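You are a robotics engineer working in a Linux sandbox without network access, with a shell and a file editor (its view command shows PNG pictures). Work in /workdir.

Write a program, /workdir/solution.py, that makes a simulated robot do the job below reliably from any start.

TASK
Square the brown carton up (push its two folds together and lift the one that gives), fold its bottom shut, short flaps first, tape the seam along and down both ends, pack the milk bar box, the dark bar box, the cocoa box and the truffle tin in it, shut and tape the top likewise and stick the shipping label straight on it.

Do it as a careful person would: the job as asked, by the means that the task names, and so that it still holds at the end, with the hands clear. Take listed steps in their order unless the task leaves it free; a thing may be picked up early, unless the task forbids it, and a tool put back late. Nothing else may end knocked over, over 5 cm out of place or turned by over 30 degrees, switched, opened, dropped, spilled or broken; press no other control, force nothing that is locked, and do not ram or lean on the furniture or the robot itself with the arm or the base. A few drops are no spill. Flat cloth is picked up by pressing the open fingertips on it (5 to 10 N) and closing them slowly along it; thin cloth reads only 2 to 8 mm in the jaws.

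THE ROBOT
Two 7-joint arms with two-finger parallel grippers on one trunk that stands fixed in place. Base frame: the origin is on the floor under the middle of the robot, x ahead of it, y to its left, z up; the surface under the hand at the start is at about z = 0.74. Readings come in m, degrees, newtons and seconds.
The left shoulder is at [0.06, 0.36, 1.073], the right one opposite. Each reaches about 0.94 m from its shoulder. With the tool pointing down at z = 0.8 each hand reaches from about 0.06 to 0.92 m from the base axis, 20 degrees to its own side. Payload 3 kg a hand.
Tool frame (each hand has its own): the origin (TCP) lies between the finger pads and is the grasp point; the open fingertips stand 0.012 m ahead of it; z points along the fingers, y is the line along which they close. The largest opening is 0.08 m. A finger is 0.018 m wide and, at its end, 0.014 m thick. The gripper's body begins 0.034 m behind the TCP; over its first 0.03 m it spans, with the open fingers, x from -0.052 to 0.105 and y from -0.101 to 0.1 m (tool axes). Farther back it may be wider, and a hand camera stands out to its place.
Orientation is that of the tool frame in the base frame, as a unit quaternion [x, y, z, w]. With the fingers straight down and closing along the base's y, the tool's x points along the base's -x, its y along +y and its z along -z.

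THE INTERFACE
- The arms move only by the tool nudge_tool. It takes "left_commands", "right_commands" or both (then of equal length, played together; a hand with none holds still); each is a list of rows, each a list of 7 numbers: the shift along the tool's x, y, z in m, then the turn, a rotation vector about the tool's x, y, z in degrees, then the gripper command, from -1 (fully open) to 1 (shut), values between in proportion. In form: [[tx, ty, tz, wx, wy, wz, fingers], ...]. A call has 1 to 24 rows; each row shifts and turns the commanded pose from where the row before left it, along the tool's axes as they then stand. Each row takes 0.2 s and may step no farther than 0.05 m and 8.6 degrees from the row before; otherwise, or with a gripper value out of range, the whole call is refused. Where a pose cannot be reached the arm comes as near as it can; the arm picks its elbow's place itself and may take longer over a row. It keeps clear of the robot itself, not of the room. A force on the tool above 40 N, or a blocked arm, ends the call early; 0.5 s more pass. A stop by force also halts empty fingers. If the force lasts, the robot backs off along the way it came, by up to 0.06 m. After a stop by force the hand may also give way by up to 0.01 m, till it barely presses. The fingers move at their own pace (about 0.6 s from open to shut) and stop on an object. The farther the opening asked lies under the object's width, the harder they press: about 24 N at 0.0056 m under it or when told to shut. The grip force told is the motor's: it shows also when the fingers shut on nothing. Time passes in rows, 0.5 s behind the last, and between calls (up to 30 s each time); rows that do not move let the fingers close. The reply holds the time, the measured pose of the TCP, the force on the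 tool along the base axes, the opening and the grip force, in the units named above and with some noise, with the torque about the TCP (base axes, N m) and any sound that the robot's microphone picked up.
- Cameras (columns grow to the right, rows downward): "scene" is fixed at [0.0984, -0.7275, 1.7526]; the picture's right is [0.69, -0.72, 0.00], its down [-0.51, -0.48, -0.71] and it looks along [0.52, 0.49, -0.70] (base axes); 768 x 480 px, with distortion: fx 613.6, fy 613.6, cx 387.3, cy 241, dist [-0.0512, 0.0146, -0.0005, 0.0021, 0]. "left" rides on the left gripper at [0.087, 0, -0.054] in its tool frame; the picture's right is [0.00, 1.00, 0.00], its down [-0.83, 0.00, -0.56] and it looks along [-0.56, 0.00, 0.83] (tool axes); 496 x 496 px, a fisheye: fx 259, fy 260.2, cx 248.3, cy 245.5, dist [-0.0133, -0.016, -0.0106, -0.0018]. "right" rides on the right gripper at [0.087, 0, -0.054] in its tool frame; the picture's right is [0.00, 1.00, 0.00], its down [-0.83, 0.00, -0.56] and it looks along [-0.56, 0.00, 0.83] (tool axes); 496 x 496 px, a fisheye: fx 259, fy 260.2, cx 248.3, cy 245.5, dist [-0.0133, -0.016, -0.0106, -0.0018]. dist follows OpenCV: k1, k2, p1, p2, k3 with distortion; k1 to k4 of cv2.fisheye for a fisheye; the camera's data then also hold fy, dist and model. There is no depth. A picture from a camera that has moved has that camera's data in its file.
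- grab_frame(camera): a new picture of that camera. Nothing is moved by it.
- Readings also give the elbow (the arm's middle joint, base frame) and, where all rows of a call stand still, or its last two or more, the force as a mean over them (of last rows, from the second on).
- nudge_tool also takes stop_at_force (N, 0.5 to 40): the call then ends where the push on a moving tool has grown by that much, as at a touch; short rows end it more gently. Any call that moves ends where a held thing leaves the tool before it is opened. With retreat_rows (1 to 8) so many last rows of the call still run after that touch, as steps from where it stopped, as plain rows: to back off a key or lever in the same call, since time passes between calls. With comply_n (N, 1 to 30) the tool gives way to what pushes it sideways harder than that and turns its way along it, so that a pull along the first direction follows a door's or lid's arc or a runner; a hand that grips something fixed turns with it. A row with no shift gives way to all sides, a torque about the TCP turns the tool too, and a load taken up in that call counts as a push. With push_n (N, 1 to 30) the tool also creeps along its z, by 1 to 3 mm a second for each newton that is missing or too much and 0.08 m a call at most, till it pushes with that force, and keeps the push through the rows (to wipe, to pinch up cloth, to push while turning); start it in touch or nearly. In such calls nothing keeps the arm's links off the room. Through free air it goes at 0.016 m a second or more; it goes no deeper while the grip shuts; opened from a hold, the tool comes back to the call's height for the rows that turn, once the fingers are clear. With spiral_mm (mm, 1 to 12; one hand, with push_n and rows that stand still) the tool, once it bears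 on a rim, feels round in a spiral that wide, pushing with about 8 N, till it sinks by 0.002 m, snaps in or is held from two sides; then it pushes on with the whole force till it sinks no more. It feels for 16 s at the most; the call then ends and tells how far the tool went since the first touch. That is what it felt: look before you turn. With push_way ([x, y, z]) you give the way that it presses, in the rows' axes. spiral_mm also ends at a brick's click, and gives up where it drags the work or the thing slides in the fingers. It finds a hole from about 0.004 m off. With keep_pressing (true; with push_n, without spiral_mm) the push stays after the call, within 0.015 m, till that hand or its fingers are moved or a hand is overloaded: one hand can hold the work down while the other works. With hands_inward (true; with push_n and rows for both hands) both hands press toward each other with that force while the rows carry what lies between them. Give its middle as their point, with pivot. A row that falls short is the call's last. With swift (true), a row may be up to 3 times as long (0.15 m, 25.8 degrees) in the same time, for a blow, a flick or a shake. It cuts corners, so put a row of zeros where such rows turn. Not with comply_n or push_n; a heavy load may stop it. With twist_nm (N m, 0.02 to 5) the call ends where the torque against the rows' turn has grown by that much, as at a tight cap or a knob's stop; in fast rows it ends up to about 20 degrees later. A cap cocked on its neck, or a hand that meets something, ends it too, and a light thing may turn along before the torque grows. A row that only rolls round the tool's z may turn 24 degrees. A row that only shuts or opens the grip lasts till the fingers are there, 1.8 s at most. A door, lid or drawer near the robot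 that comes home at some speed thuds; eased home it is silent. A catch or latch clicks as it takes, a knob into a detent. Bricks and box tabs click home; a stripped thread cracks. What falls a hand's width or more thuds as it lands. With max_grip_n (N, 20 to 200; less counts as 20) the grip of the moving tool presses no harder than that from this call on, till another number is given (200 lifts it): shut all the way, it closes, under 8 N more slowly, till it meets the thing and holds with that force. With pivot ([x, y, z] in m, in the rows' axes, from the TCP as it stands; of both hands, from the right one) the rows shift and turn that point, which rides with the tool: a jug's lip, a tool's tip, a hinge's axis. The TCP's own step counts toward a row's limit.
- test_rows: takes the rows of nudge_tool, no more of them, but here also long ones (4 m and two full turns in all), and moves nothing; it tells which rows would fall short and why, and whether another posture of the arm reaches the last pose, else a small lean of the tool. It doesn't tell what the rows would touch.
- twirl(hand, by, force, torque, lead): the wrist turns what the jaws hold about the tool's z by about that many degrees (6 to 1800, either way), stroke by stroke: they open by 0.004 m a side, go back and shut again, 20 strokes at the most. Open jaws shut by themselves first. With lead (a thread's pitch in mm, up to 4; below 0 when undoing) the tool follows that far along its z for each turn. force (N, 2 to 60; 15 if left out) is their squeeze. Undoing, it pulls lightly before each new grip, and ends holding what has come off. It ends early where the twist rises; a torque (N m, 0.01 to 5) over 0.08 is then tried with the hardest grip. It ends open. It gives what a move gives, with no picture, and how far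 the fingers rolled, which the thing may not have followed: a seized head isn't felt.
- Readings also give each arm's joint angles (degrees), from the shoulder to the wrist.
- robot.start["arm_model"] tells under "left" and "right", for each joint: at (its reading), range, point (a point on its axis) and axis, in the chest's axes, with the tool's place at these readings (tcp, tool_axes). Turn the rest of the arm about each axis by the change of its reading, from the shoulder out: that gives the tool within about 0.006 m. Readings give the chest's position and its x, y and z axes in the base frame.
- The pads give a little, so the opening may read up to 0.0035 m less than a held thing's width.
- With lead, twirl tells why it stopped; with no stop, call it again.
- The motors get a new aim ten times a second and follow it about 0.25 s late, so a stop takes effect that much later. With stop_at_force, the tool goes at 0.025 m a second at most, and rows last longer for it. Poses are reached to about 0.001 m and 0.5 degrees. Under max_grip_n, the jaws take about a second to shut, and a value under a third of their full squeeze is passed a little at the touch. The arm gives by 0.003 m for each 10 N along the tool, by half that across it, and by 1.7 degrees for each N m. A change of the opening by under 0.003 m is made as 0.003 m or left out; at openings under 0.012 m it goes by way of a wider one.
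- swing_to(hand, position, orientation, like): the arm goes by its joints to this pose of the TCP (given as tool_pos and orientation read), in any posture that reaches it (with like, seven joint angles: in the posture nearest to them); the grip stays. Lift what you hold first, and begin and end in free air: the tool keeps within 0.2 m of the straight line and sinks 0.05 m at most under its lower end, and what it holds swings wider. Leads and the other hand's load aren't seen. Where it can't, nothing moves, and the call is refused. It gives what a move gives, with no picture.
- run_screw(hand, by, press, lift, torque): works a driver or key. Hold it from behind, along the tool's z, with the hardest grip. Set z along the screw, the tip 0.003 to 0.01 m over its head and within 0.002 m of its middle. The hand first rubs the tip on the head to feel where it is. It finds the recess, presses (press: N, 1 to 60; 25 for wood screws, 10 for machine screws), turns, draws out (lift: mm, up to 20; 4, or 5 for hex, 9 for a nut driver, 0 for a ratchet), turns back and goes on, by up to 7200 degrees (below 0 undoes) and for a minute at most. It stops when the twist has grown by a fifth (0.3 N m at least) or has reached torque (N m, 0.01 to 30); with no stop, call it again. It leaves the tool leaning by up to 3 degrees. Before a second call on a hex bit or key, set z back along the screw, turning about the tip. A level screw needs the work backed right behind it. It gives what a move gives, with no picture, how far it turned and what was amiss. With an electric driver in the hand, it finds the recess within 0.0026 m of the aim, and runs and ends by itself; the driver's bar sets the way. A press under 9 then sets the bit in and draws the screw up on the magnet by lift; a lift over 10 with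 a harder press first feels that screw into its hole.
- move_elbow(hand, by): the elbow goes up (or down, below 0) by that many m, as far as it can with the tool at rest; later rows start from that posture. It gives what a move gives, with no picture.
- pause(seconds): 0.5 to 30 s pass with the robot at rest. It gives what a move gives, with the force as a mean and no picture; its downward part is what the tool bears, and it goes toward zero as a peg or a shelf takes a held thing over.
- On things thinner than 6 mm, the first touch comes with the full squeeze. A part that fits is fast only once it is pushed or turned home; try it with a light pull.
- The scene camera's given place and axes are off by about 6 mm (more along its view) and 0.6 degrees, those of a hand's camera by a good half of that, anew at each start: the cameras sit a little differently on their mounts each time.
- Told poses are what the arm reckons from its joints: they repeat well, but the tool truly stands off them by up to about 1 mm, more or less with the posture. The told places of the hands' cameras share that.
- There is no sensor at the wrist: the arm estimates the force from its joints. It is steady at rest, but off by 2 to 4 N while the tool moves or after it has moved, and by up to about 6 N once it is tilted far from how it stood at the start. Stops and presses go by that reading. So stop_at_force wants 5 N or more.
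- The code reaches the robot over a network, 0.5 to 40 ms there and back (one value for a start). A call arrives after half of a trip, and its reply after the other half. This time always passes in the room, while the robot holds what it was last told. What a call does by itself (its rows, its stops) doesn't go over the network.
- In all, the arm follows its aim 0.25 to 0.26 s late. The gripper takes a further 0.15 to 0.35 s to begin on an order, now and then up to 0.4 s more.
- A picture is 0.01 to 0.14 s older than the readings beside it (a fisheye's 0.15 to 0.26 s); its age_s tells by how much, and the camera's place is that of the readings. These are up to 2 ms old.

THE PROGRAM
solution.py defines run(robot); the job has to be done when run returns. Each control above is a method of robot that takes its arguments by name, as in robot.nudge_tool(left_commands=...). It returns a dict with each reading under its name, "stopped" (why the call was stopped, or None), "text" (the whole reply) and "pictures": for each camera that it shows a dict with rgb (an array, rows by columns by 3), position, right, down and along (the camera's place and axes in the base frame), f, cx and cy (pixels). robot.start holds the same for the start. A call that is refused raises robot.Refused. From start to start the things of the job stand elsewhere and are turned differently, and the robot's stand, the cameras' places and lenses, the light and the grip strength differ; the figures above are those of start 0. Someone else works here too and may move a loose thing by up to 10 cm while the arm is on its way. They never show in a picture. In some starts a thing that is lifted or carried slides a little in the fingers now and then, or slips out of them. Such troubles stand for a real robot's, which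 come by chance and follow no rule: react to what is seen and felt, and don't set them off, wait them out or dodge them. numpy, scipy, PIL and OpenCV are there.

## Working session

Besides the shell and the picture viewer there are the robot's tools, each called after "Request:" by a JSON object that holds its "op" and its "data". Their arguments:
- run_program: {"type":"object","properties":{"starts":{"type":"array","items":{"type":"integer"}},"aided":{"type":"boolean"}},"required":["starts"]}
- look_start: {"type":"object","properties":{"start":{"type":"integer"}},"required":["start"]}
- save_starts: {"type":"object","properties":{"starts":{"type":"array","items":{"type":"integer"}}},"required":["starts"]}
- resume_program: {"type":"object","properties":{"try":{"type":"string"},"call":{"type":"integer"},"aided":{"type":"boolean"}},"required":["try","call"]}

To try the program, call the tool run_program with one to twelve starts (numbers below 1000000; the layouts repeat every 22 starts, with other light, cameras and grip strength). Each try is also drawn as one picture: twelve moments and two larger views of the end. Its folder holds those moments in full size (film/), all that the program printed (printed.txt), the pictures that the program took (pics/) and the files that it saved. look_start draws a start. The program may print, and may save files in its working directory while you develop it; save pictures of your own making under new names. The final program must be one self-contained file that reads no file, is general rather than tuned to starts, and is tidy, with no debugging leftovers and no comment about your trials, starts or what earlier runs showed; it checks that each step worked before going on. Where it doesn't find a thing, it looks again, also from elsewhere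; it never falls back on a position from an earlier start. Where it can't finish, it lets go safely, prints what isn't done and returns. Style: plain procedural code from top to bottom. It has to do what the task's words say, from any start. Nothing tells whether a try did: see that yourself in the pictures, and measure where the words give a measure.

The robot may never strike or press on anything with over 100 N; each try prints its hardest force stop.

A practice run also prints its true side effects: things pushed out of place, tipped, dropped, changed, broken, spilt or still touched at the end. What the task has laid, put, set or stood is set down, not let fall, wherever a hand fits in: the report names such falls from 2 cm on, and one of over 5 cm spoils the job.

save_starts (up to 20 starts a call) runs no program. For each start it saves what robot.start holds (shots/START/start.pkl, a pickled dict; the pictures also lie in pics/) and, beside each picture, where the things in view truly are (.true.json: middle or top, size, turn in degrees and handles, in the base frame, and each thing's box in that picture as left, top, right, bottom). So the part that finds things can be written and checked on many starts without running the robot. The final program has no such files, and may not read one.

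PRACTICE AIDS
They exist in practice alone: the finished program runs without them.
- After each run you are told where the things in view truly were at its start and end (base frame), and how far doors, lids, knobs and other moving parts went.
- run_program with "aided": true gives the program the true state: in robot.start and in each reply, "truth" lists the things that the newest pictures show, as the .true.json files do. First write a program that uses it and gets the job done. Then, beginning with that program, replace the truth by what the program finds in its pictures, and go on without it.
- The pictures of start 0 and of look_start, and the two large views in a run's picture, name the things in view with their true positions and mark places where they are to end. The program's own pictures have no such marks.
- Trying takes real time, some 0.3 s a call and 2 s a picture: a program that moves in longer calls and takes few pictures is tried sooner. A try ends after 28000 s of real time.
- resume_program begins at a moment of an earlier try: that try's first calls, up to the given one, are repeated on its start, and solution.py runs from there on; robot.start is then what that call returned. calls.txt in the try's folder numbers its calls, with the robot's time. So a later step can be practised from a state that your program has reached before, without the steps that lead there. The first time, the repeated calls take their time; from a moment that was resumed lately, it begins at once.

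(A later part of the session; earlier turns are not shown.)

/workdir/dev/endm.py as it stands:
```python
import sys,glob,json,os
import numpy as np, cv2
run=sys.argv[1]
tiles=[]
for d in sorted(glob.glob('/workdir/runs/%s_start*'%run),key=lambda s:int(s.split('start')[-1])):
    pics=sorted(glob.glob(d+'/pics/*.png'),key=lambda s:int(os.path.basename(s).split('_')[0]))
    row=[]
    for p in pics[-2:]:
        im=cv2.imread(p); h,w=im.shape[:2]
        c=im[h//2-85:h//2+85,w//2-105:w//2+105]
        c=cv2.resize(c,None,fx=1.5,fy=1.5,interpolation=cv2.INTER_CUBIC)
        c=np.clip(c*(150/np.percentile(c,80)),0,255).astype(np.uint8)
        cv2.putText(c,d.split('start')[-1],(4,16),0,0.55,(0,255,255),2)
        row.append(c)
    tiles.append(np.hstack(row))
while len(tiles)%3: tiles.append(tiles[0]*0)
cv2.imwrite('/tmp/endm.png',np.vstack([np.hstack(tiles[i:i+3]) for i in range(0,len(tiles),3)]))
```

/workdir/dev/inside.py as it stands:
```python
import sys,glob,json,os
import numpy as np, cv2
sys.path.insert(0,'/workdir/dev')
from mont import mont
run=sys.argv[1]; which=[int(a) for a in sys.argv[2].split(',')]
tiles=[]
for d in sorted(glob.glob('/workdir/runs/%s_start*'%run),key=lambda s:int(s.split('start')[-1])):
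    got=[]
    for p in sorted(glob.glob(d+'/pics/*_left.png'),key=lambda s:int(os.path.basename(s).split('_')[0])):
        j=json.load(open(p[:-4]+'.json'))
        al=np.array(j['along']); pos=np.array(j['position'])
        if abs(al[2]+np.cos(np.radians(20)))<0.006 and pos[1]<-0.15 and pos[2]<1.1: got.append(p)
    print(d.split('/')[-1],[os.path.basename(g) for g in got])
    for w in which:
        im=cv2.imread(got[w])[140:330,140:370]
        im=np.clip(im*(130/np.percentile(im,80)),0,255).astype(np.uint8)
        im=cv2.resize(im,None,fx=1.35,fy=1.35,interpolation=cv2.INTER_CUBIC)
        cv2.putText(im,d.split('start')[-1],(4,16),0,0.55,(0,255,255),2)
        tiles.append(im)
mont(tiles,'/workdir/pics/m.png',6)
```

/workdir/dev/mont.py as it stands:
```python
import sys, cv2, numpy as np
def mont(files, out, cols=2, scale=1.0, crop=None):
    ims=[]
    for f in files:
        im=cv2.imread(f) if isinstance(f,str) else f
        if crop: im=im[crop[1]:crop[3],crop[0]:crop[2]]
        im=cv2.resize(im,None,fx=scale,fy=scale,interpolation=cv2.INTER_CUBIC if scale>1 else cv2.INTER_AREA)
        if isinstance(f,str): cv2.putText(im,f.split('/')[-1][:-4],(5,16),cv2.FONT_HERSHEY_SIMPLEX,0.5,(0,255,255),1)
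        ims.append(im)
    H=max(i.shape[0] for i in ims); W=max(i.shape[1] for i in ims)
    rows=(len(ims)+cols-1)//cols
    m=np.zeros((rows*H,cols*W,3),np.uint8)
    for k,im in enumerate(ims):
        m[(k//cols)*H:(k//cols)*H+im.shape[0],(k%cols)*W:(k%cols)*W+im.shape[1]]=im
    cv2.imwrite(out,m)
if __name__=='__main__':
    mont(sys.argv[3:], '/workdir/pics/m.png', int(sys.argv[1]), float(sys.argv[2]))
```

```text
truly, at the start (base frame, m): brown carton middle [0.699, -0.081, 0.742], turned -69.0 degrees; milk bar box middle [0.671, 0.136, 0.758], turned 91.0 degrees; brown carton inside top [0.657, -0.097, 0.818], turned -69.0 degrees; dark bar box middle [0.771, 0.092, 0.758], turned 7.0 degrees; cocoa box middle [0.789, 0.193, 0.758], turned 140.0 degrees; truffle tin middle [0.657, 0.298, 0.758], turned 135.0 degrees; shipping label middle [0.915, 0.199, 0.815], turned -74.0 degrees; brown carton left bottom flap middle [0.607, -0.079, 0.748], turned to 0.0 degrees (shut 90.0, open 0.0); brown carton front bottom flap middle [0.616, -0.113, 0.742], turned to 0.0 degrees (shut 90.0, open 0.0); brown carton left wall middle [0.686, -0.048, 0.748], turned to 2.0 degrees (shut 90.0, open 0.0); brown carton back bottom flap middle [0.67, -0.253, 0.751], turned to 0.0 degrees (shut 90.0, open 0.0); brown carton right bottom flap middle [0.686, -0.284, 0.744], turned to -0.0 degrees (shut 90.0, open 0.0); brown carton back wall middle [0.753, -0.221, 0.751], turned to 178.0 degrees (shut 90.0, open 0.0); brown carton left top flap middle [0.765, -0.018, 0.748], turned to 0.0 degrees (shut 90.0, open 0.0); brown carton front top flap middle [0.782, -0.049, 0.742], turned to 0.0 degrees (shut 90.0, open 0.0); brown carton right wall middle [0.766, -0.254, 0.744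], turned to 2.0 degrees (shut 90.0, open 0.0)
truly, at the end (base frame, m): brown carton middle [0.665, -0.272, 0.792], turned 161.0 degrees; shipping label middle [0.702, -0.163, 0.845], turned -109.0 degrees; brown carton front top flap middle [0.677, -0.236, 0.843], turned to 90.2 degrees (shut 90.0, open 0.0); brown carton right top flap middle [0.617, -0.173, 0.839], turned to 89.9 degrees (shut 90.0, open 0.0); brown carton back top flap middle [0.696, -0.161, 0.843], turned to 90.2 degrees (shut 90.0, open 0.0); brown carton left top flap middle [0.756, -0.223, 0.839], turned to 89.9 degrees (shut 90.0, open 0.0); brown carton right wall middle [0.58, -0.162, 0.792], turned to 87.5 degrees (shut 90.0, open 0.0); brown carton back wall middle [0.708, -0.124, 0.792], turned to 92.5 degrees (shut 90.0, open 0.0); brown carton left wall middle [0.792, -0.234, 0.792], turned to 87.5 degrees (shut 90.0, open 0.0)
truly, parts that move: brown carton left bottom flap turns from 90 (shut) to 0 (open) degrees: 0 at the start, 0 to 122 on the way, 89.7 at the end; brown carton front bottom flap turns from 90 (shut) to 0 (open) degrees: 0 at the start, -61.7 to 90.3 on the way, 90 at the end; brown carton left wall turns from 90 (shut) to 0 (open) degrees: 2 at the start, 2 to 134.8 on the way, 87.5 at the end; brown carton back bottom flap turns from 90 (shut) to 0 (open) degrees: 0 at the start, -61.6 to 90.3 on the way, 90 at the end; brown carton right bottom flap turns from 90 (shut) to 0 (open) degrees: -0 at the start, -0 to 129.1 on the way, 89.7 at the end; brown carton back wall turns from 90 (shut) to 0 (open) degrees: 178 at the start, 45.2 to 178 on the way, 92.5 at the end; brown carton left top flap turns from 90 (shut) to 0 (open) degrees: 0 at the start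, -89.6 to 130.6 on the way, 89.9 at the end; brown carton front top flap turns from 90 (shut) to 0 (open) degrees: 0 at the start, -80.1 to 90.3 on the way, 90.2 at the end
The carton is packed, taped and labelled.

start 135: the program ran to its end; ended at 1105 s after 635 calls; force stops 0; side effects: none; picture: runs/119_start135/film.png
truly, at the start (base frame, m): brown carton middle [0.738, -0.21, 0.742], turned -83.0 degrees; milk bar box middle [0.61, 0.017, 0.758], turned 29.0 degrees; brown carton inside top [0.694, -0.216, 0.818], turned -83.0 degrees; dark bar box middle [0.746, -0.005, 0.758], turned 20.0 degrees; cocoa box middle [0.723, 0.105, 0.758], turned -116.0 degrees; truffle tin middle [0.61, 0.19, 0.758], turned 12.0 degrees; shipping label middle [0.869, 0.136, 0.815], turned -94.0 degrees; brown carton back bottom flap middle [0.669, -0.37, 0.751], turned to 0.0 degrees (shut 90.0, open 0.0); brown carton front bottom flap middle [0.65, -0.222, 0.742], turned to 0.0 degrees (shut 90.0, open 0.0); brown carton left bottom flap middle [0.649, -0.186, 0.748], turned to 0.0 degrees (shut 90.0, open 0.0); brown carton back wall middle [0.757, -0.359, 0.751], turned to 178.0 degrees (shut 90.0, open 0.0); brown carton left wall middle [0.734, -0.176, 0.748], turned to 2.0 degrees (shut 90.0, open 0.0)
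truly, at the end (base frame, m): brown carton middle [0.665, -0.274, 0.792], turned 163.0 degrees; shipping label middle [0.696, -0.168, 0.845], turned -108.0 degrees; brown carton front top flap middle [0.676, -0.238, 0.843], turned to 90.2 degrees (shut 90.0, open 0.0); brown carton right top flap middle [0.615, -0.177, 0.839], turned to 89.8 degrees (shut 90.0, open 0.0); brown carton back top flap middle [0.693, -0.162, 0.843], turned to 90.1 degrees (shut 90.0, open 0.0); brown carton left top flap middle [0.755, -0.224, 0.839], turned to 89.8 degrees (shut 90.0, open 0.0); brown carton right wall middle [0.578, -0.167, 0.792], turned to 87.5 degrees (shut 90.0, open 0.0); brown carton back wall middle [0.705, -0.126, 0.792], turned to 92.5 degrees (shut 90.0, open 0.0); brown carton left wall middle [0.792, -0.233, 0.792], turned to 87.5 degrees (shut 90.0, open 0.0)
truly, parts that move: brown carton back bottom flap turns from 90 (shut) to 0 (open) degrees: 0 at the start, -62 to 90.3 on the way, 90 at the end; brown carton front bottom flap turns from 90 (shut) to 0 (open) degrees: 0 at the start, -61.2 to 90.3 on the way, 90 at the end; brown carton left bottom flap turns from 90 (shut) to 0 (open) degrees: 0 at the start, 0 to 123 on the way, 89.7 at the end; brown carton back wall turns from 90 (shut) to 0 (open) degrees: 178 at the start, 46.5 to 178 on the way, 92.5 at the end; brown carton left wall turns from 90 (shut) to 0 (open) degrees: 2 at the start, 2 to 133.5 on the way, 87.5 at the end; brown carton back top flap turns from 90 (shut) to 0 (open) degrees: 0 at the start, -61.4 to 90.3 on the way, 90.1 at the end; brown carton front top flap turns from 90 (shut) to 0 (open) degrees: 0 at the start, -80.3 to 90.3 on the way, 90.2 at the end; brown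 carton left top flap turns from 90 (shut) to 0 (open) degrees: 0 at the start, -87.8 to 130.4 on the way, 89.8 at the end
The carton is packed, taped and labelled.

start 136: the program ran to its end; ended at 1408 s after 841 calls; force stops 1, the hardest at 40 N; side effects: none; picture: runs/119_start136/film.png
truly, at the start (base frame, m): brown carton middle [0.692, -0.07, 0.742], turned -80.0 degrees; milk bar box middle [0.613, 0.117, 0.758], turned 86.0 degrees; brown carton inside top [0.648, -0.077, 0.818], turned -80.0 degrees; dark bar box middle [0.792, 0.14, 0.758], turned -97.0 degrees; cocoa box middle [0.827, 0.309, 0.758], turned -117.0 degrees; truffle tin middle [0.641, 0.265, 0.758], turned -91.0 degrees; shipping label middle [0.927, 0.165, 0.815], turned -89.0 degrees; brown carton back bottom flap middle [0.63, -0.233, 0.751], turned to 0.0 degrees (shut 90.0, open 0.0); brown carton right bottom flap middle [0.64, -0.266, 0.744], turned to -0.0 degrees (shut 90.0, open 0.0); brown carton back wall middle [0.718, -0.217, 0.751], turned to 178.0 degrees (shut 90.0, open 0.0); brown carton right wall middle [0.724, -0.252, 0.744], turned to 2.0 degrees (shut 90.0, open 0.0); brown carton front bottom flap middle [0.604, -0.085, 0.742], turned to 0.0 degrees (shut 90.0, open 0.0); brown carton left bottom flap middle [0.602, -0.05, 0.748], turned to 0.0 degrees (shut 90.0, open 0.0); brown carton back top flap middle [0.805, -0.202, 0.751], turned to 0.0 degrees (shut 90.0, open 0.0); brown carton left wall middle [0.686, -0.035, 0.748], turned to 2.0 degrees (shut 90.0, open 0.0); brown carton front top flap middle [0.779, -0.054, 0.742], turned to 0.0 degrees (shut 90.0, open 0.0)
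truly, at the end (base frame, m): brown carton middle [0.665, -0.27, 0.792], turned 161.0 degrees; shipping label middle [0.7, -0.161, 0.845], turned -109.0 degrees; brown carton front top flap middle [0.677, -0.233, 0.843], turned to 90.2 degrees (shut 90.0, open 0.0); brown carton right top flap middle [0.618, -0.171, 0.839], turned to 89.9 degrees (shut 90.0, open 0.0); brown carton back top flap middle [0.697, -0.159, 0.843], turned to 90.2 degrees (shut 90.0, open 0.0); brown carton left top flap middle [0.756, -0.221, 0.839], turned to 89.9 degrees (shut 90.0, open 0.0); brown carton right wall middle [0.581, -0.16, 0.792], turned to 87.7 degrees (shut 90.0, open 0.0); brown carton back wall middle [0.709, -0.122, 0.792], turned to 92.3 degrees (shut 90.0, open 0.0); brown carton left wall middle [0.793, -0.232, 0.792], turned to 87.7 degrees (shut 90.0, open 0.0)
truly, parts that move: brown carton back bottom flap turns from 90 (shut) to 0 (open) degrees: 0 at the start, -61.6 to 90.3 on the way, 90 at the end; brown carton right bottom flap turns from 90 (shut) to 0 (open) degrees: -0 at the start, -0 to 129.8 on the way, 89.7 at the end; brown carton back wall turns from 90 (shut) to 0 (open) degrees: 178 at the start, 46.1 to 178 on the way, 92.3 at the end; brown carton right wall turns from 90 (shut) to 0 (open) degrees: 2 at the start, 2 to 133.9 on the way, 87.7 at the end; brown carton front bottom flap turns from 90 (shut) to 0 (open) degrees: 0 at the start, -61.5 to 90.3 on the way, 90 at the end; brown carton left bottom flap turns from 90 (shut) to 0 (open) degrees: 0 at the start, 0 to 121.9 on the way, 89.7 at the end; brown carton back top flap turns from 90 (shut) to 0 (open) degrees: 0 at the start, -61.5 to 90.3 on the way, 90.2 at the end; brown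 carton left wall turns from 90 (shut) to 0 (open) degrees: 2 at the start, 2 to 133.9 on the way, 87.7 at the end
erect: a move was stopped: stopped in row 13 (left hand): the force on the tool passed its limit at 40 N (the readings are from after the stop); the commanded pose is now the measured one
tape_seam: the tape does not hold all along
pack: a move was stopped: stopped in row 11 (left hand): the held thing left the tool; the commanded pose is now the measured one
The carton is packed, taped and labelled.

start 137: the program ran to its end; ended at 1226 s after 729 calls; force stops 2, the hardest at 40 N; side effects: none; picture: runs/119_start137/film.png
truly, at the start (base frame, m): milk bar box middle [0.627, 0.061, 0.758], turned -120.0 degrees; brown carton inside top [0.685, -0.225, 0.818], turned -90.0 degrees; dark bar box middle [0.715, -0.069, 0.758], turned 175.0 degrees; cocoa box middle [0.748, 0.184, 0.758], turned 120.0 degrees; truffle tin middle [0.601, 0.168, 0.758], turned -159.0 degrees; shipping label middle [0.88, 0.0, 0.815], turned -90.0 degrees; brown carton front bottom flap middle [0.641, -0.225, 0.742], turned to 0.0 degrees (shut 90.0, open 0.0); brown carton left bottom flap middle [0.645, -0.19, 0.748], turned to 0.0 degrees (shut 90.0, open 0.0); brown carton back bottom flap middle [0.641, -0.375, 0.751], turned to 0.0 degrees (shut 90.0, open 0.0); brown carton right bottom flap middle [0.645, -0.41, 0.744], turned to -0.0 degrees (shut 90.0, open 0.0); brown carton left wall middle [0.73, -0.19, 0.748], turned to 2.0 degrees (shut 90.0, open 0.0); brown carton back wall middle [0.73, -0.375, 0.751], turned to 178.0 degrees (shut 90.0, open 0.0); brown carton right wall middle [0.73, -0.41, 0.744], turned to 2.0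 degrees (shut 90.0, open 0.0); brown carton left top flap middle [0.815, -0.19, 0.748], turned to 0.0 degrees (shut 90.0, open 0.0); brown carton front top flap middle [0.819, -0.225, 0.742], turned to 0.0 degrees (shut 90.0, open 0.0); brown carton back top flap middle [0.819, -0.375, 0.751], turned to 0.0 degrees (shut 90.0, open 0.0)
truly, at the end (base frame, m): brown carton middle [0.665, -0.273, 0.792], turned 163.0 degrees; shipping label middle [0.698, -0.167, 0.845], turned -108.0 degrees; brown carton front top flap middle [0.676, -0.236, 0.843], turned to 90.2 degrees (shut 90.0, open 0.0); brown carton right top flap middle [0.614, -0.176, 0.839], turned to 89.9 degrees (shut 90.0, open 0.0); brown carton back top flap middle [0.693, -0.161, 0.843], turned to 90.2 degrees (shut 90.0, open 0.0); brown carton left top flap middle [0.754, -0.222, 0.839], turned to 89.9 degrees (shut 90.0, open 0.0); brown carton right wall middle [0.578, -0.166, 0.792], turned to 87.5 degrees (shut 90.0, open 0.0); brown carton back wall middle [0.704, -0.124, 0.792], turned to 92.5 degrees (shut 90.0, open 0.0); brown carton left wall middle [0.791, -0.231, 0.792], turned to 87.5 degrees (shut 90.0, open 0.0)
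truly, parts that move: brown carton front bottom flap turns from 90 (shut) to 0 (open) degrees: 0 at the start, -61.9 to 90.3 on the way, 90 at the end; brown carton left bottom flap turns from 90 (shut) to 0 (open) degrees: 0 at the start, 0 to 123 on the way, 89.7 at the end; brown carton back bottom flap turns from 90 (shut) to 0 (open) degrees: 0 at the start, -62.1 to 90.3 on the way, 90 at the end; brown carton right bottom flap turns from 90 (shut) to 0 (open) degrees: -0 at the start, -0 to 129.9 on the way, 89.7 at the end; brown carton left wall turns from 90 (shut) to 0 (open) degrees: 2 at the start, 2 to 134.5 on the way, 87.5 at the end; brown carton back wall turns from 90 (shut) to 0 (open) degrees: 178 at the start, 45.5 to 178 on the way, 92.5 at the end; brown carton right wall turns from 90 (shut) to 0 (open) degrees: 2 at the start, 2 to 134.5 on the way, 87.5 at the end; brown carton left top flap turns from 90 (shut) to 0 (open) degrees: 0 at the start, -87.9 to 130.1 on the way, 89.9 at the end
make_room: a move was stopped: stopped in row 5 (left hand): the force on the tool passed its limit at 40 N (the readings are from after the stop); the commanded pose is now the measured one
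erect: a move was stopped: stopped in row 11 (right hand): the force on the tool passed its limit at 40 N (the readings are from after the stop); the commanded pose is now the measured one
tape_seam: the tape does not hold all along
The carton is packed, taped and labelled.

start 138: the program ran to its end; ended at 1167 s after 684 calls; force stops 0; side effects: none; picture: runs/119_start138/film.png
truly, at the start (base frame, m): brown carton middle [0.726, -0.138, 0.742], turned -97.0 degrees; milk bar box middle [0.606, 0.102, 0.758], turned 65.0 degrees; brown carton inside top [0.682, -0.133, 0.818], turned -97.0 degrees; dark bar box middle [0.747, 0.096, 0.758], turned -97.0 degrees; cocoa box middle [0.744, 0.204, 0.758], turned 2.0 degrees; truffle tin middle [0.602, 0.218, 0.758], turned -46.0 degrees; shipping label middle [0.888, 0.114, 0.815], turned -103.0 degrees; brown carton back bottom flap middle [0.62, -0.277, 0.751], turned to 0.0 degrees (shut 90.0, open 0.0); brown carton front bottom flap middle [0.638, -0.128, 0.742], turned to 0.0 degrees (shut 90.0, open 0.0); brown carton left bottom flap middle [0.646, -0.094, 0.748], turned to 0.0 degrees (shut 90.0, open 0.0); brown carton right bottom flap middle [0.62, -0.312, 0.744], turned to -0.0 degrees (shut 90.0, open 0.0); brown carton back wall middle [0.709, -0.287, 0.751], turned to 178.0 degrees (shut 90.0, open 0.0); brown carton left wall middle [0.73, -0.103, 0.748], turned to 2.0 degrees (shut 90.0, open 0.0); brown carton right wall middle [0.704, -0.322, 0.744], turned to 2.0 degrees (shut 90.0, open 0.0); brown carton back top flap middle [0.797, -0.298, 0.751], turned to 0.0 degrees (shut 90.0, open 0.0); brown carton left top flap middle [0.815, -0.113, 0.748], turned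 to 0.0 degrees (shut 90.0, open 0.0)
truly, at the end (base frame, m): brown carton middle [0.662, -0.269, 0.792], turned 161.0 degrees; shipping label middle [0.7, -0.164, 0.845], turned -110.0 degrees; brown carton front top flap middle [0.674, -0.233, 0.843], turned to 90.2 degrees (shut 90.0, open 0.0); brown carton right top flap middle [0.616, -0.172, 0.839], turned to 89.9 degrees (shut 90.0, open 0.0); brown carton back top flap middle [0.697, -0.159, 0.843], turned to 90.2 degrees (shut 90.0, open 0.0); brown carton left top flap middle [0.755, -0.221, 0.839], turned to 89.9 degrees (shut 90.0, open 0.0); brown carton right wall middle [0.58, -0.159, 0.792], turned to 88.9 degrees (shut 90.0, open 0.0); brown carton back wall middle [0.71, -0.123, 0.792], turned to 91.1 degrees (shut 90.0, open 0.0); brown carton left wall middle [0.792, -0.233, 0.792], turned to 88.9 degrees (shut 90.0, open 0.0)
truly, parts that move: brown carton back bottom flap turns from 90 (shut) to 0 (open) degrees: 0 at the start, -61.8 to 90.3 on the way, 90 at the end; brown carton front bottom flap turns from 90 (shut) to 0 (open) degrees: 0 at the start, -62 to 90.3 on the way, 90 at the end; brown carton left bottom flap turns from 90 (shut) to 0 (open) degrees: 0 at the start, 0 to 121.2 on the way, 89.7 at the end; brown carton right bottom flap turns from 90 (shut) to 0 (open) degrees: -0 at the start, -0 to 129.9 on the way, 89.7 at the end; brown carton back wall turns from 90 (shut) to 0 (open) degrees: 178 at the start, 45 to 178 on the way, 91.1 at the end; brown carton left wall turns from 90 (shut) to 0 (open) degrees: 2 at the start, 2 to 135 on the way, 88.9 at the end; brown carton right wall turns from 90 (shut) to 0 (open) degrees: 2 at the start, 2 to 135 on the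 way, 88.9 at the end; brown carton back top flap turns from 90 (shut) to 0 (open) degrees: 0 at the start, -62 to 90.3 on the way, 90.2 at the end
fold_long_flaps: a long flap stands up
pack: a move was stopped: stopped in row 4 (left hand): the held thing left the tool; the commanded pose is now the measured one
The carton is packed, taped and labelled.

start 139: the program ran to its end; ended at 1102 s after 636 calls; force stops 0; side effects: none; picture: runs/119_start139/film.png
truly, at the start (base frame, m): brown carton middle [0.66, -0.052, 0.742], turned -94.0 degrees; milk bar box middle [0.664, 0.132, 0.758], turned 174.0 degrees; brown carton inside top [0.616, -0.049, 0.818], turned -94.0 degrees; dark bar box middle [0.644, 0.29, 0.758], turned 138.0 degrees; cocoa box middle [0.781, 0.165, 0.758], turned -86.0 degrees; truffle tin middle [0.908, 0.221, 0.758], turned 83.0 degrees; shipping label middle [0.891, 0.073, 0.815], turned -84.0 degrees; brown carton back wall middle [0.649, -0.202, 0.751], turned to 178.0 degrees (shut 90.0, open 0.0); brown carton back bottom flap middle [0.561, -0.196, 0.751], turned to 0.0 degrees (shut 90.0, open 0.0); brown carton back top flap middle [0.738, -0.208, 0.751], turned to 0.0 degrees (shut 90.0, open 0.0); brown carton front bottom flap middle [0.572, -0.046, 0.742], turned to 0.0 degrees (shut 90.0, open 0.0); brown carton left wall middle [0.663, -0.017, 0.748], turned to 2.0 degrees (shut 90.0, open 0.0); brown carton left bottom flap middle [0.578, -0.011, 0.748], turned to 0.0 degrees (shut 90.0, open 0.0); brown carton front top flap middle [0.749, -0.059, 0.742], turned to 0.0 degrees (shut 90.0, open 0.0); brown carton left top flap middle [0.747, -0.023, 0.748], turned to 0.0 degrees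 (shut 90.0, open 0.0); red tape gun middle [0.781, -0.487, 0.769], turned 22.0 degrees
truly, at the end (base frame, m): brown carton middle [0.664, -0.27, 0.792], turned 161.0 degrees; shipping label middle [0.701, -0.162, 0.845], turned -109.0 degrees; brown carton front top flap middle [0.677, -0.234, 0.843], turned to 90.2 degrees (shut 90.0, open 0.0); brown carton right top flap middle [0.618, -0.171, 0.839], turned to 89.9 degrees (shut 90.0, open 0.0); brown carton back top flap middle [0.699, -0.159, 0.843], turned to 90.2 degrees (shut 90.0, open 0.0); brown carton left top flap middle [0.757, -0.222, 0.839], turned to 89.9 degrees (shut 90.0, open 0.0); brown carton right wall middle [0.582, -0.16, 0.792], turned to 88.4 degrees (shut 90.0, open 0.0); brown carton back wall middle [0.711, -0.123, 0.792], turned to 91.6 degrees (shut 90.0, open 0.0); brown carton back bottom flap middle [0.699, -0.159, 0.742], turned to 90.0 degrees (shut 90.0, open 0.0)
truly, parts that move: brown carton back wall turns from 90 (shut) to 0 (open) degrees: 178 at the start, 45.7 to 178 on the way, 91.6 at the end; brown carton back bottom flap turns from 90 (shut) to 0 (open) degrees: 0 at the start, -61.5 to 90.3 on the way, 90 at the end; brown carton back top flap turns from 90 (shut) to 0 (open) degrees: 0 at the start, -61.3 to 90.3 on the way, 90.2 at the end; brown carton front bottom flap turns from 90 (shut) to 0 (open) degrees: 0 at the start, -61.2 to 90.3 on the way, 90 at the end; brown carton left wall turns from 90 (shut) to 0 (open) degrees: 2 at the start, 2 to 134.3 on the way, 88.4 at the end; brown carton left bottom flap turns from 90 (shut) to 0 (open) degrees: 0 at the start, 0 to 121.5 on the way, 89.7 at the end; brown carton front top flap turns from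 90 (shut) to 0 (open) degrees: 0 at the start, -79.2 to 90.3 on the way, 90.2 at the end; brown carton left top flap turns from 90 (shut) to 0 (open) degrees: 0 at the start, -88.9 to 128.9 on the way, 89.9 at the end
tape_seam: a move was stopped: stopped in row 3 (right hand): the held thing left the tool; the commanded pose is now the measured one
The carton is packed, taped and labelled.

start 140: the program ran to its end; ended at 1052 s after 602 calls; force stops 0; side effects: none; picture: runs/119_start140/film.png
truly, at the start (base frame, m): brown carton middle [0.664, -0.25, 0.742], turned -61.0 degrees; milk bar box middle [0.599, 0.072, 0.758], turned -100.0 degrees; brown carton inside top [0.625, -0.271, 0.818], turned -61.0 degrees; dark bar box middle [0.808, 0.117, 0.758], turned 159.0 degrees; cocoa box middle [0.691, 0.033, 0.758], turned -112.0 degrees; truffle tin middle [0.793, -0.021, 0.758], turned -18.0 degrees; shipping label middle [0.91, -0.05, 0.815], turned -101.0 degrees; brown carton front bottom flap middle [0.586, -0.293, 0.742], turned to 0.0 degrees (shut 90.0, open 0.0); brown carton left bottom flap middle [0.572, -0.26, 0.748], turned to 0.0 degrees (shut 90.0, open 0.0); brown carton left wall middle [0.647, -0.219, 0.748], turned to 2.0 degrees (shut 90.0, open 0.0); brown carton back bottom flap middle [0.659, -0.424, 0.751], turned to 0.0 degrees (shut 90.0, open 0.0); brown carton back wall middle [0.737, -0.381, 0.751], turned to 178.0 degrees (shut 90.0, open 0.0); brown carton right bottom flap middle [0.68, -0.453, 0.744], turned to -0.0 degrees (shut 90.0, open 0.0); brown carton right wall middle [0.754, -0.411, 0.744], turned to 2.0 degrees (shut 90.0, open 0.0); brown carton left top flap middle [0.721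, -0.178, 0.748], turned to 0.0 degrees (shut 90.0, open 0.0); brown carton front top flap middle [0.741, -0.206, 0.742], turned to 0.0 degrees (shut 90.0, open 0.0)
truly, at the end (base frame, m): brown carton middle [0.664, -0.269, 0.792], turned 161.0 degrees; shipping label middle [0.697, -0.164, 0.845], turned -109.0 degrees; brown carton front top flap middle [0.676, -0.232, 0.843], turned to 90.2 degrees (shut 90.0, open 0.0); brown carton right top flap middle [0.616, -0.17, 0.839], turned to 89.9 degrees (shut 90.0, open 0.0); brown carton back top flap middle [0.696, -0.158, 0.843], turned to 90.2 degrees (shut 90.0, open 0.0); brown carton left top flap middle [0.755, -0.22, 0.839], turned to 89.9 degrees (shut 90.0, open 0.0); brown carton right wall middle [0.58, -0.159, 0.792], turned to 88.0 degrees (shut 90.0, open 0.0); brown carton back wall middle [0.708, -0.122, 0.792], turned to 92.0 degrees (shut 90.0, open 0.0); brown carton left wall middle [0.792, -0.231, 0.792], turned to 88.0 degrees (shut 90.0, open 0.0)
truly, parts that move: brown carton front bottom flap turns from 90 (shut) to 0 (open) degrees: 0 at the start, -61.8 to 90.3 on the way, 90 at the end; brown carton left bottom flap turns from 90 (shut) to 0 (open) degrees: 0 at the start, 0 to 123.1 on the way, 89.7 at the end; brown carton left wall turns from 90 (shut) to 0 (open) degrees: 2 at the start, 2 to 134.3 on the way, 88 at the end; brown carton back bottom flap turns from 90 (shut) to 0 (open) degrees: 0 at the start, -61.3 to 90.3 on the way, 90 at the end; brown carton back wall turns from 90 (shut) to 0 (open) degrees: 178 at the start, 45.7 to 178 on the way, 92 at the end; brown carton right bottom flap turns from 90 (shut) to 0 (open) degrees: -0 at the start, -0 to 128.3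 on the way, 89.7 at the end; brown carton right wall turns from 90 (shut) to 0 (open) degrees: 2 at the start, 2 to 134.3 on the way, 88 at the end; brown carton left top flap turns from 90 (shut) to 0 (open) degrees: 0 at the start, -88.4 to 129.9 on the way, 89.9 at the end
The carton is packed, taped and labelled.

start 141: the program ran to its end; ended at 1069 s after 635 calls; force stops 0; side effects: none; picture: runs/119_start141/film.png
truly, at the start (base frame, m): brown carton middle [0.709, -0.14, 0.742], turned -67.0 degrees; milk bar box middle [0.669, 0.102, 0.758], turned -146.0 degrees; brown carton inside top [0.668, -0.158, 0.818], turned -67.0 degrees; dark bar box middle [0.808, 0.071, 0.758], turned 86.0 degrees; cocoa box middle [0.743, 0.303, 0.758], turned 69.0 degrees; truffle tin middle [0.748, 0.207, 0.758], turned 90.0 degrees; shipping label middle [0.925, 0.176, 0.815], turned -101.0 degrees; brown carton front bottom flap middle [0.628, -0.175, 0.742], turned to 0.0 degrees (shut 90.0, open 0.0); brown carton left bottom flap middle [0.618, -0.141, 0.748], turned to 0.0 degrees (shut 90.0, open 0.0); brown carton back bottom flap middle [0.685, -0.313, 0.751], turned to 0.0 degrees (shut 90.0, open 0.0); brown carton left wall middle [0.696, -0.108, 0.748], turned to 2.0 degrees (shut 90.0, open 0.0); brown carton back wall middle [0.767, -0.279, 0.751], turned to 178.0 degrees (shut 90.0, open 0.0); brown carton left top flap middle [0.774, -0.075, 0.748], turned to 0.0 degrees (shut 90.0, open 0.0); brown carton front top flap middle [0.791, -0.106, 0.742], turned to 0.0 degrees (shut 90.0, open 0.0); brown carton back top flap middle [0.849, -0.244, 0.751], turned to 0.0 degrees (shut 90.0, open 0.0)
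truly, at the end (base frame, m): brown carton middle [0.666, -0.273, 0.792], turned 161.0 degrees; shipping label middle [0.699, -0.166, 0.845], turned -109.0 degrees; brown carton front top flap middle [0.678, -0.237, 0.843], turned to 90.2 degrees (shut 90.0, open 0.0); brown carton right top flap middle [0.618, -0.174, 0.839], turned to 89.9 degrees (shut 90.0, open 0.0); brown carton back top flap middle [0.697, -0.162, 0.843], turned to 90.2 degrees (shut 90.0, open 0.0); brown carton left top flap middle [0.757, -0.224, 0.839], turned to 89.9 degrees (shut 90.0, open 0.0); brown carton right wall middle [0.581, -0.164, 0.792], turned to 87.5 degrees (shut 90.0, open 0.0); brown carton back wall middle [0.709, -0.125, 0.792], turned to 92.5 degrees (shut 90.0, open 0.0); brown carton left wall middle [0.793, -0.235, 0.792], turned to 87.5 degrees (shut 90.0, open 0.0); brown carton back bottom flap middle [0.697, -0.162, 0.742], turned to 90.0 degrees (shut 90.0, open 0.0)
truly, parts that move: brown carton front bottom flap turns from 90 (shut) to 0 (open) degrees: 0 at the start, -61.5 to 90.3 on the way, 90 at the end; brown carton left bottom flap turns from 90 (shut) to 0 (open) degrees: 0 at the start, 0 to 122.5 on the way, 89.7 at the end; brown carton back bottom flap turns from 90 (shut) to 0 (open) degrees: 0 at the start, -61.9 to 90.3 on the way, 90 at the end; brown carton left wall turns from 90 (shut) to 0 (open) degrees: 2 at the start, 2 to 135 on the way, 87.5 at the end; brown carton back wall turns from 90 (shut) to 0 (open) degrees: 178 at the start, 45 to 178 on the way, 92.5 at the end; brown carton left top flap turns from 90 (shut) to 0 (open) degrees: 0 at the start, -88.5 to 129.7 on the way, 89.9 at the end; brown carton front top flap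 turns from 90 (shut) to 0 (open) degrees: 0 at the start, -79.4 to 90.3 on the way, 90.2 at the end; brown carton back top flap turns from 90 (shut) to 0 (open) degrees: 0 at the start, -61.8 to 90.3 on the way, 90.2 at the end
pack: a move was stopped: stopped in row 11 (left hand): the held thing left the tool; the commanded pose is now the measured one
The carton is packed, taped and labelled.

start 142: the program ran to its end; ended at 1088 s after 620 calls; force stops 0; side effects: none; picture: runs/119_start142/film.png
truly, at the start (base frame, m): brown carton middle [0.674, -0.276, 0.742], turned -73.0 degrees; milk bar box middle [0.638, -0.048, 0.758], turned 84.0 degrees; brown carton inside top [0.631, -0.289, 0.818], turned -73.0 degrees; dark bar box middle [0.624, 0.053, 0.758], turned -14.0 degrees; cocoa box middle [0.665, 0.183, 0.758], turned -142.0 degrees; truffle tin middle [0.873, 0.094, 0.758], turned -27.0 degrees; shipping label middle [0.849, -0.039, 0.815], turned -99.0 degrees; brown carton left bottom flap middle [0.583, -0.267, 0.748], turned to 0.0 degrees (shut 90.0, open 0.0); brown carton front bottom flap middle [0.589, -0.302, 0.742], turned to 0.0 degrees (shut 90.0, open 0.0); brown carton left wall middle [0.664, -0.242, 0.748], turned to 2.0 degrees (shut 90.0, open 0.0); brown carton back bottom flap middle [0.633, -0.445, 0.751], turned to 0.0 degrees (shut 90.0, open 0.0); brown carton right bottom flap middle [0.647, -0.478, 0.744], turned to -0.0 degrees (shut 90.0, open 0.0); brown carton back wall middle [0.718, -0.419, 0.751], turned to 178.0 degrees (shut 90.0, open 0.0); brown carton left top flap middle [0.745, -0.217, 0.748], turned to 0.0 degrees (shut 90.0, open 0.0); brown carton front top flap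 middle [0.759, -0.25, 0.742], turned to 0.0 degrees (shut 90.0, open 0.0); brown carton right wall middle [0.728, -0.453, 0.744], turned to 2.0 degrees (shut 90.0, open 0.0)
truly, at the end (base frame, m): brown carton middle [0.665, -0.271, 0.792], turned 161.0 degrees; shipping label middle [0.701, -0.165, 0.845], turned -110.0 degrees; brown carton front top flap middle [0.677, -0.234, 0.843], turned to 90.2 degrees (shut 90.0, open 0.0); brown carton right top flap middle [0.617, -0.172, 0.839], turned to 89.9 degrees (shut 90.0, open 0.0); brown carton back top flap middle [0.696, -0.159, 0.843], turned to 90.2 degrees (shut 90.0, open 0.0); brown carton left top flap middle [0.756, -0.222, 0.839], turned to 89.9 degrees (shut 90.0, open 0.0); brown carton right wall middle [0.581, -0.161, 0.792], turned to 87.6 degrees (shut 90.0, open 0.0); brown carton back wall middle [0.708, -0.123, 0.792], turned to 92.4 degrees (shut 90.0, open 0.0); brown carton left wall middle [0.793, -0.232, 0.792], turned to 87.6 degrees (shut 90.0, open 0.0)
truly, parts that move: brown carton left bottom flap turns from 90 (shut) to 0 (open) degrees: 0 at the start, 0 to 123.5 on the way, 89.7 at the end; brown carton front bottom flap turns from 90 (shut) to 0 (open) degrees: 0 at the start, -61.7 to 90.3 on the way, 90 at the end; brown carton left wall turns from 90 (shut) to 0 (open) degrees: 2 at the start, 2 to 133.9 on the way, 87.6 at the end; brown carton back bottom flap turns from 90 (shut) to 0 (open) degrees: 0 at the start, -61.8 to 90.3 on the way, 90 at the end; brown carton right bottom flap turns from 90 (shut) to 0 (open) degrees: -0 at the start, -0 to 130.2 on the way, 89.7 at the end; brown carton back wall turns from 90 (shut) to 0 (open) degrees: 178 at the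 start, 46.1 to 178 on the way, 92.4 at the end; brown carton left top flap turns from 90 (shut) to 0 (open) degrees: 0 at the start, -88.8 to 130.9 on the way, 89.9 at the end; brown carton front top flap turns from 90 (shut) to 0 (open) degrees: 0 at the start, -80.4 to 90.3 on the way, 90.2 at the end
The carton is packed, taped and labelled.
```

```bash
cd /workdir && cmp solution.py /tmp/solution_119.py && echo same && wc solution.py && python3 dev/endm.py 119 && python3 dev/inside.py 119 -3,-1
```

```text
same
 1936 11470 89839 solution.py
119_start131 ['398_left.png', '429_left.png', '458_left.png', '487_left.png']
119_start132 ['424_left.png', '453_left.png', '484_left.png', '514_left.png']
119_start133 ['368_left.png', '399_left.png', '469_left.png', '499_left.png']
119_start134 ['374_left.png', '405_left.png', '436_left.png', '466_left.png']
119_start135 ['419_left.png', '450_left.png', '481_left.png', '510_left.png']
119_start136 ['602_left.png', '631_left.png', '661_left.png', '695_left.png', '721_left.png']
119_start137 ['515_left.png', '547_left.png', '576_left.png', '606_left.png']
119_start138 ['430_left.png', '460_left.png', '495_left.png', '533_left.png', '562_left.png']
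119_start139 ['419_left.png', '449_left.png', '478_left.png', '508_left.png']
119_start140 ['386_left.png', '418_left.png', '447_left.png', '478_left.png']
119_start141 ['390_left.png', '427_left.png', '454_left.png', '483_left.png', '512_left.png']
119_start142 ['403_left.png', '435_left.png', '466_left.png', '497_left.png']
```

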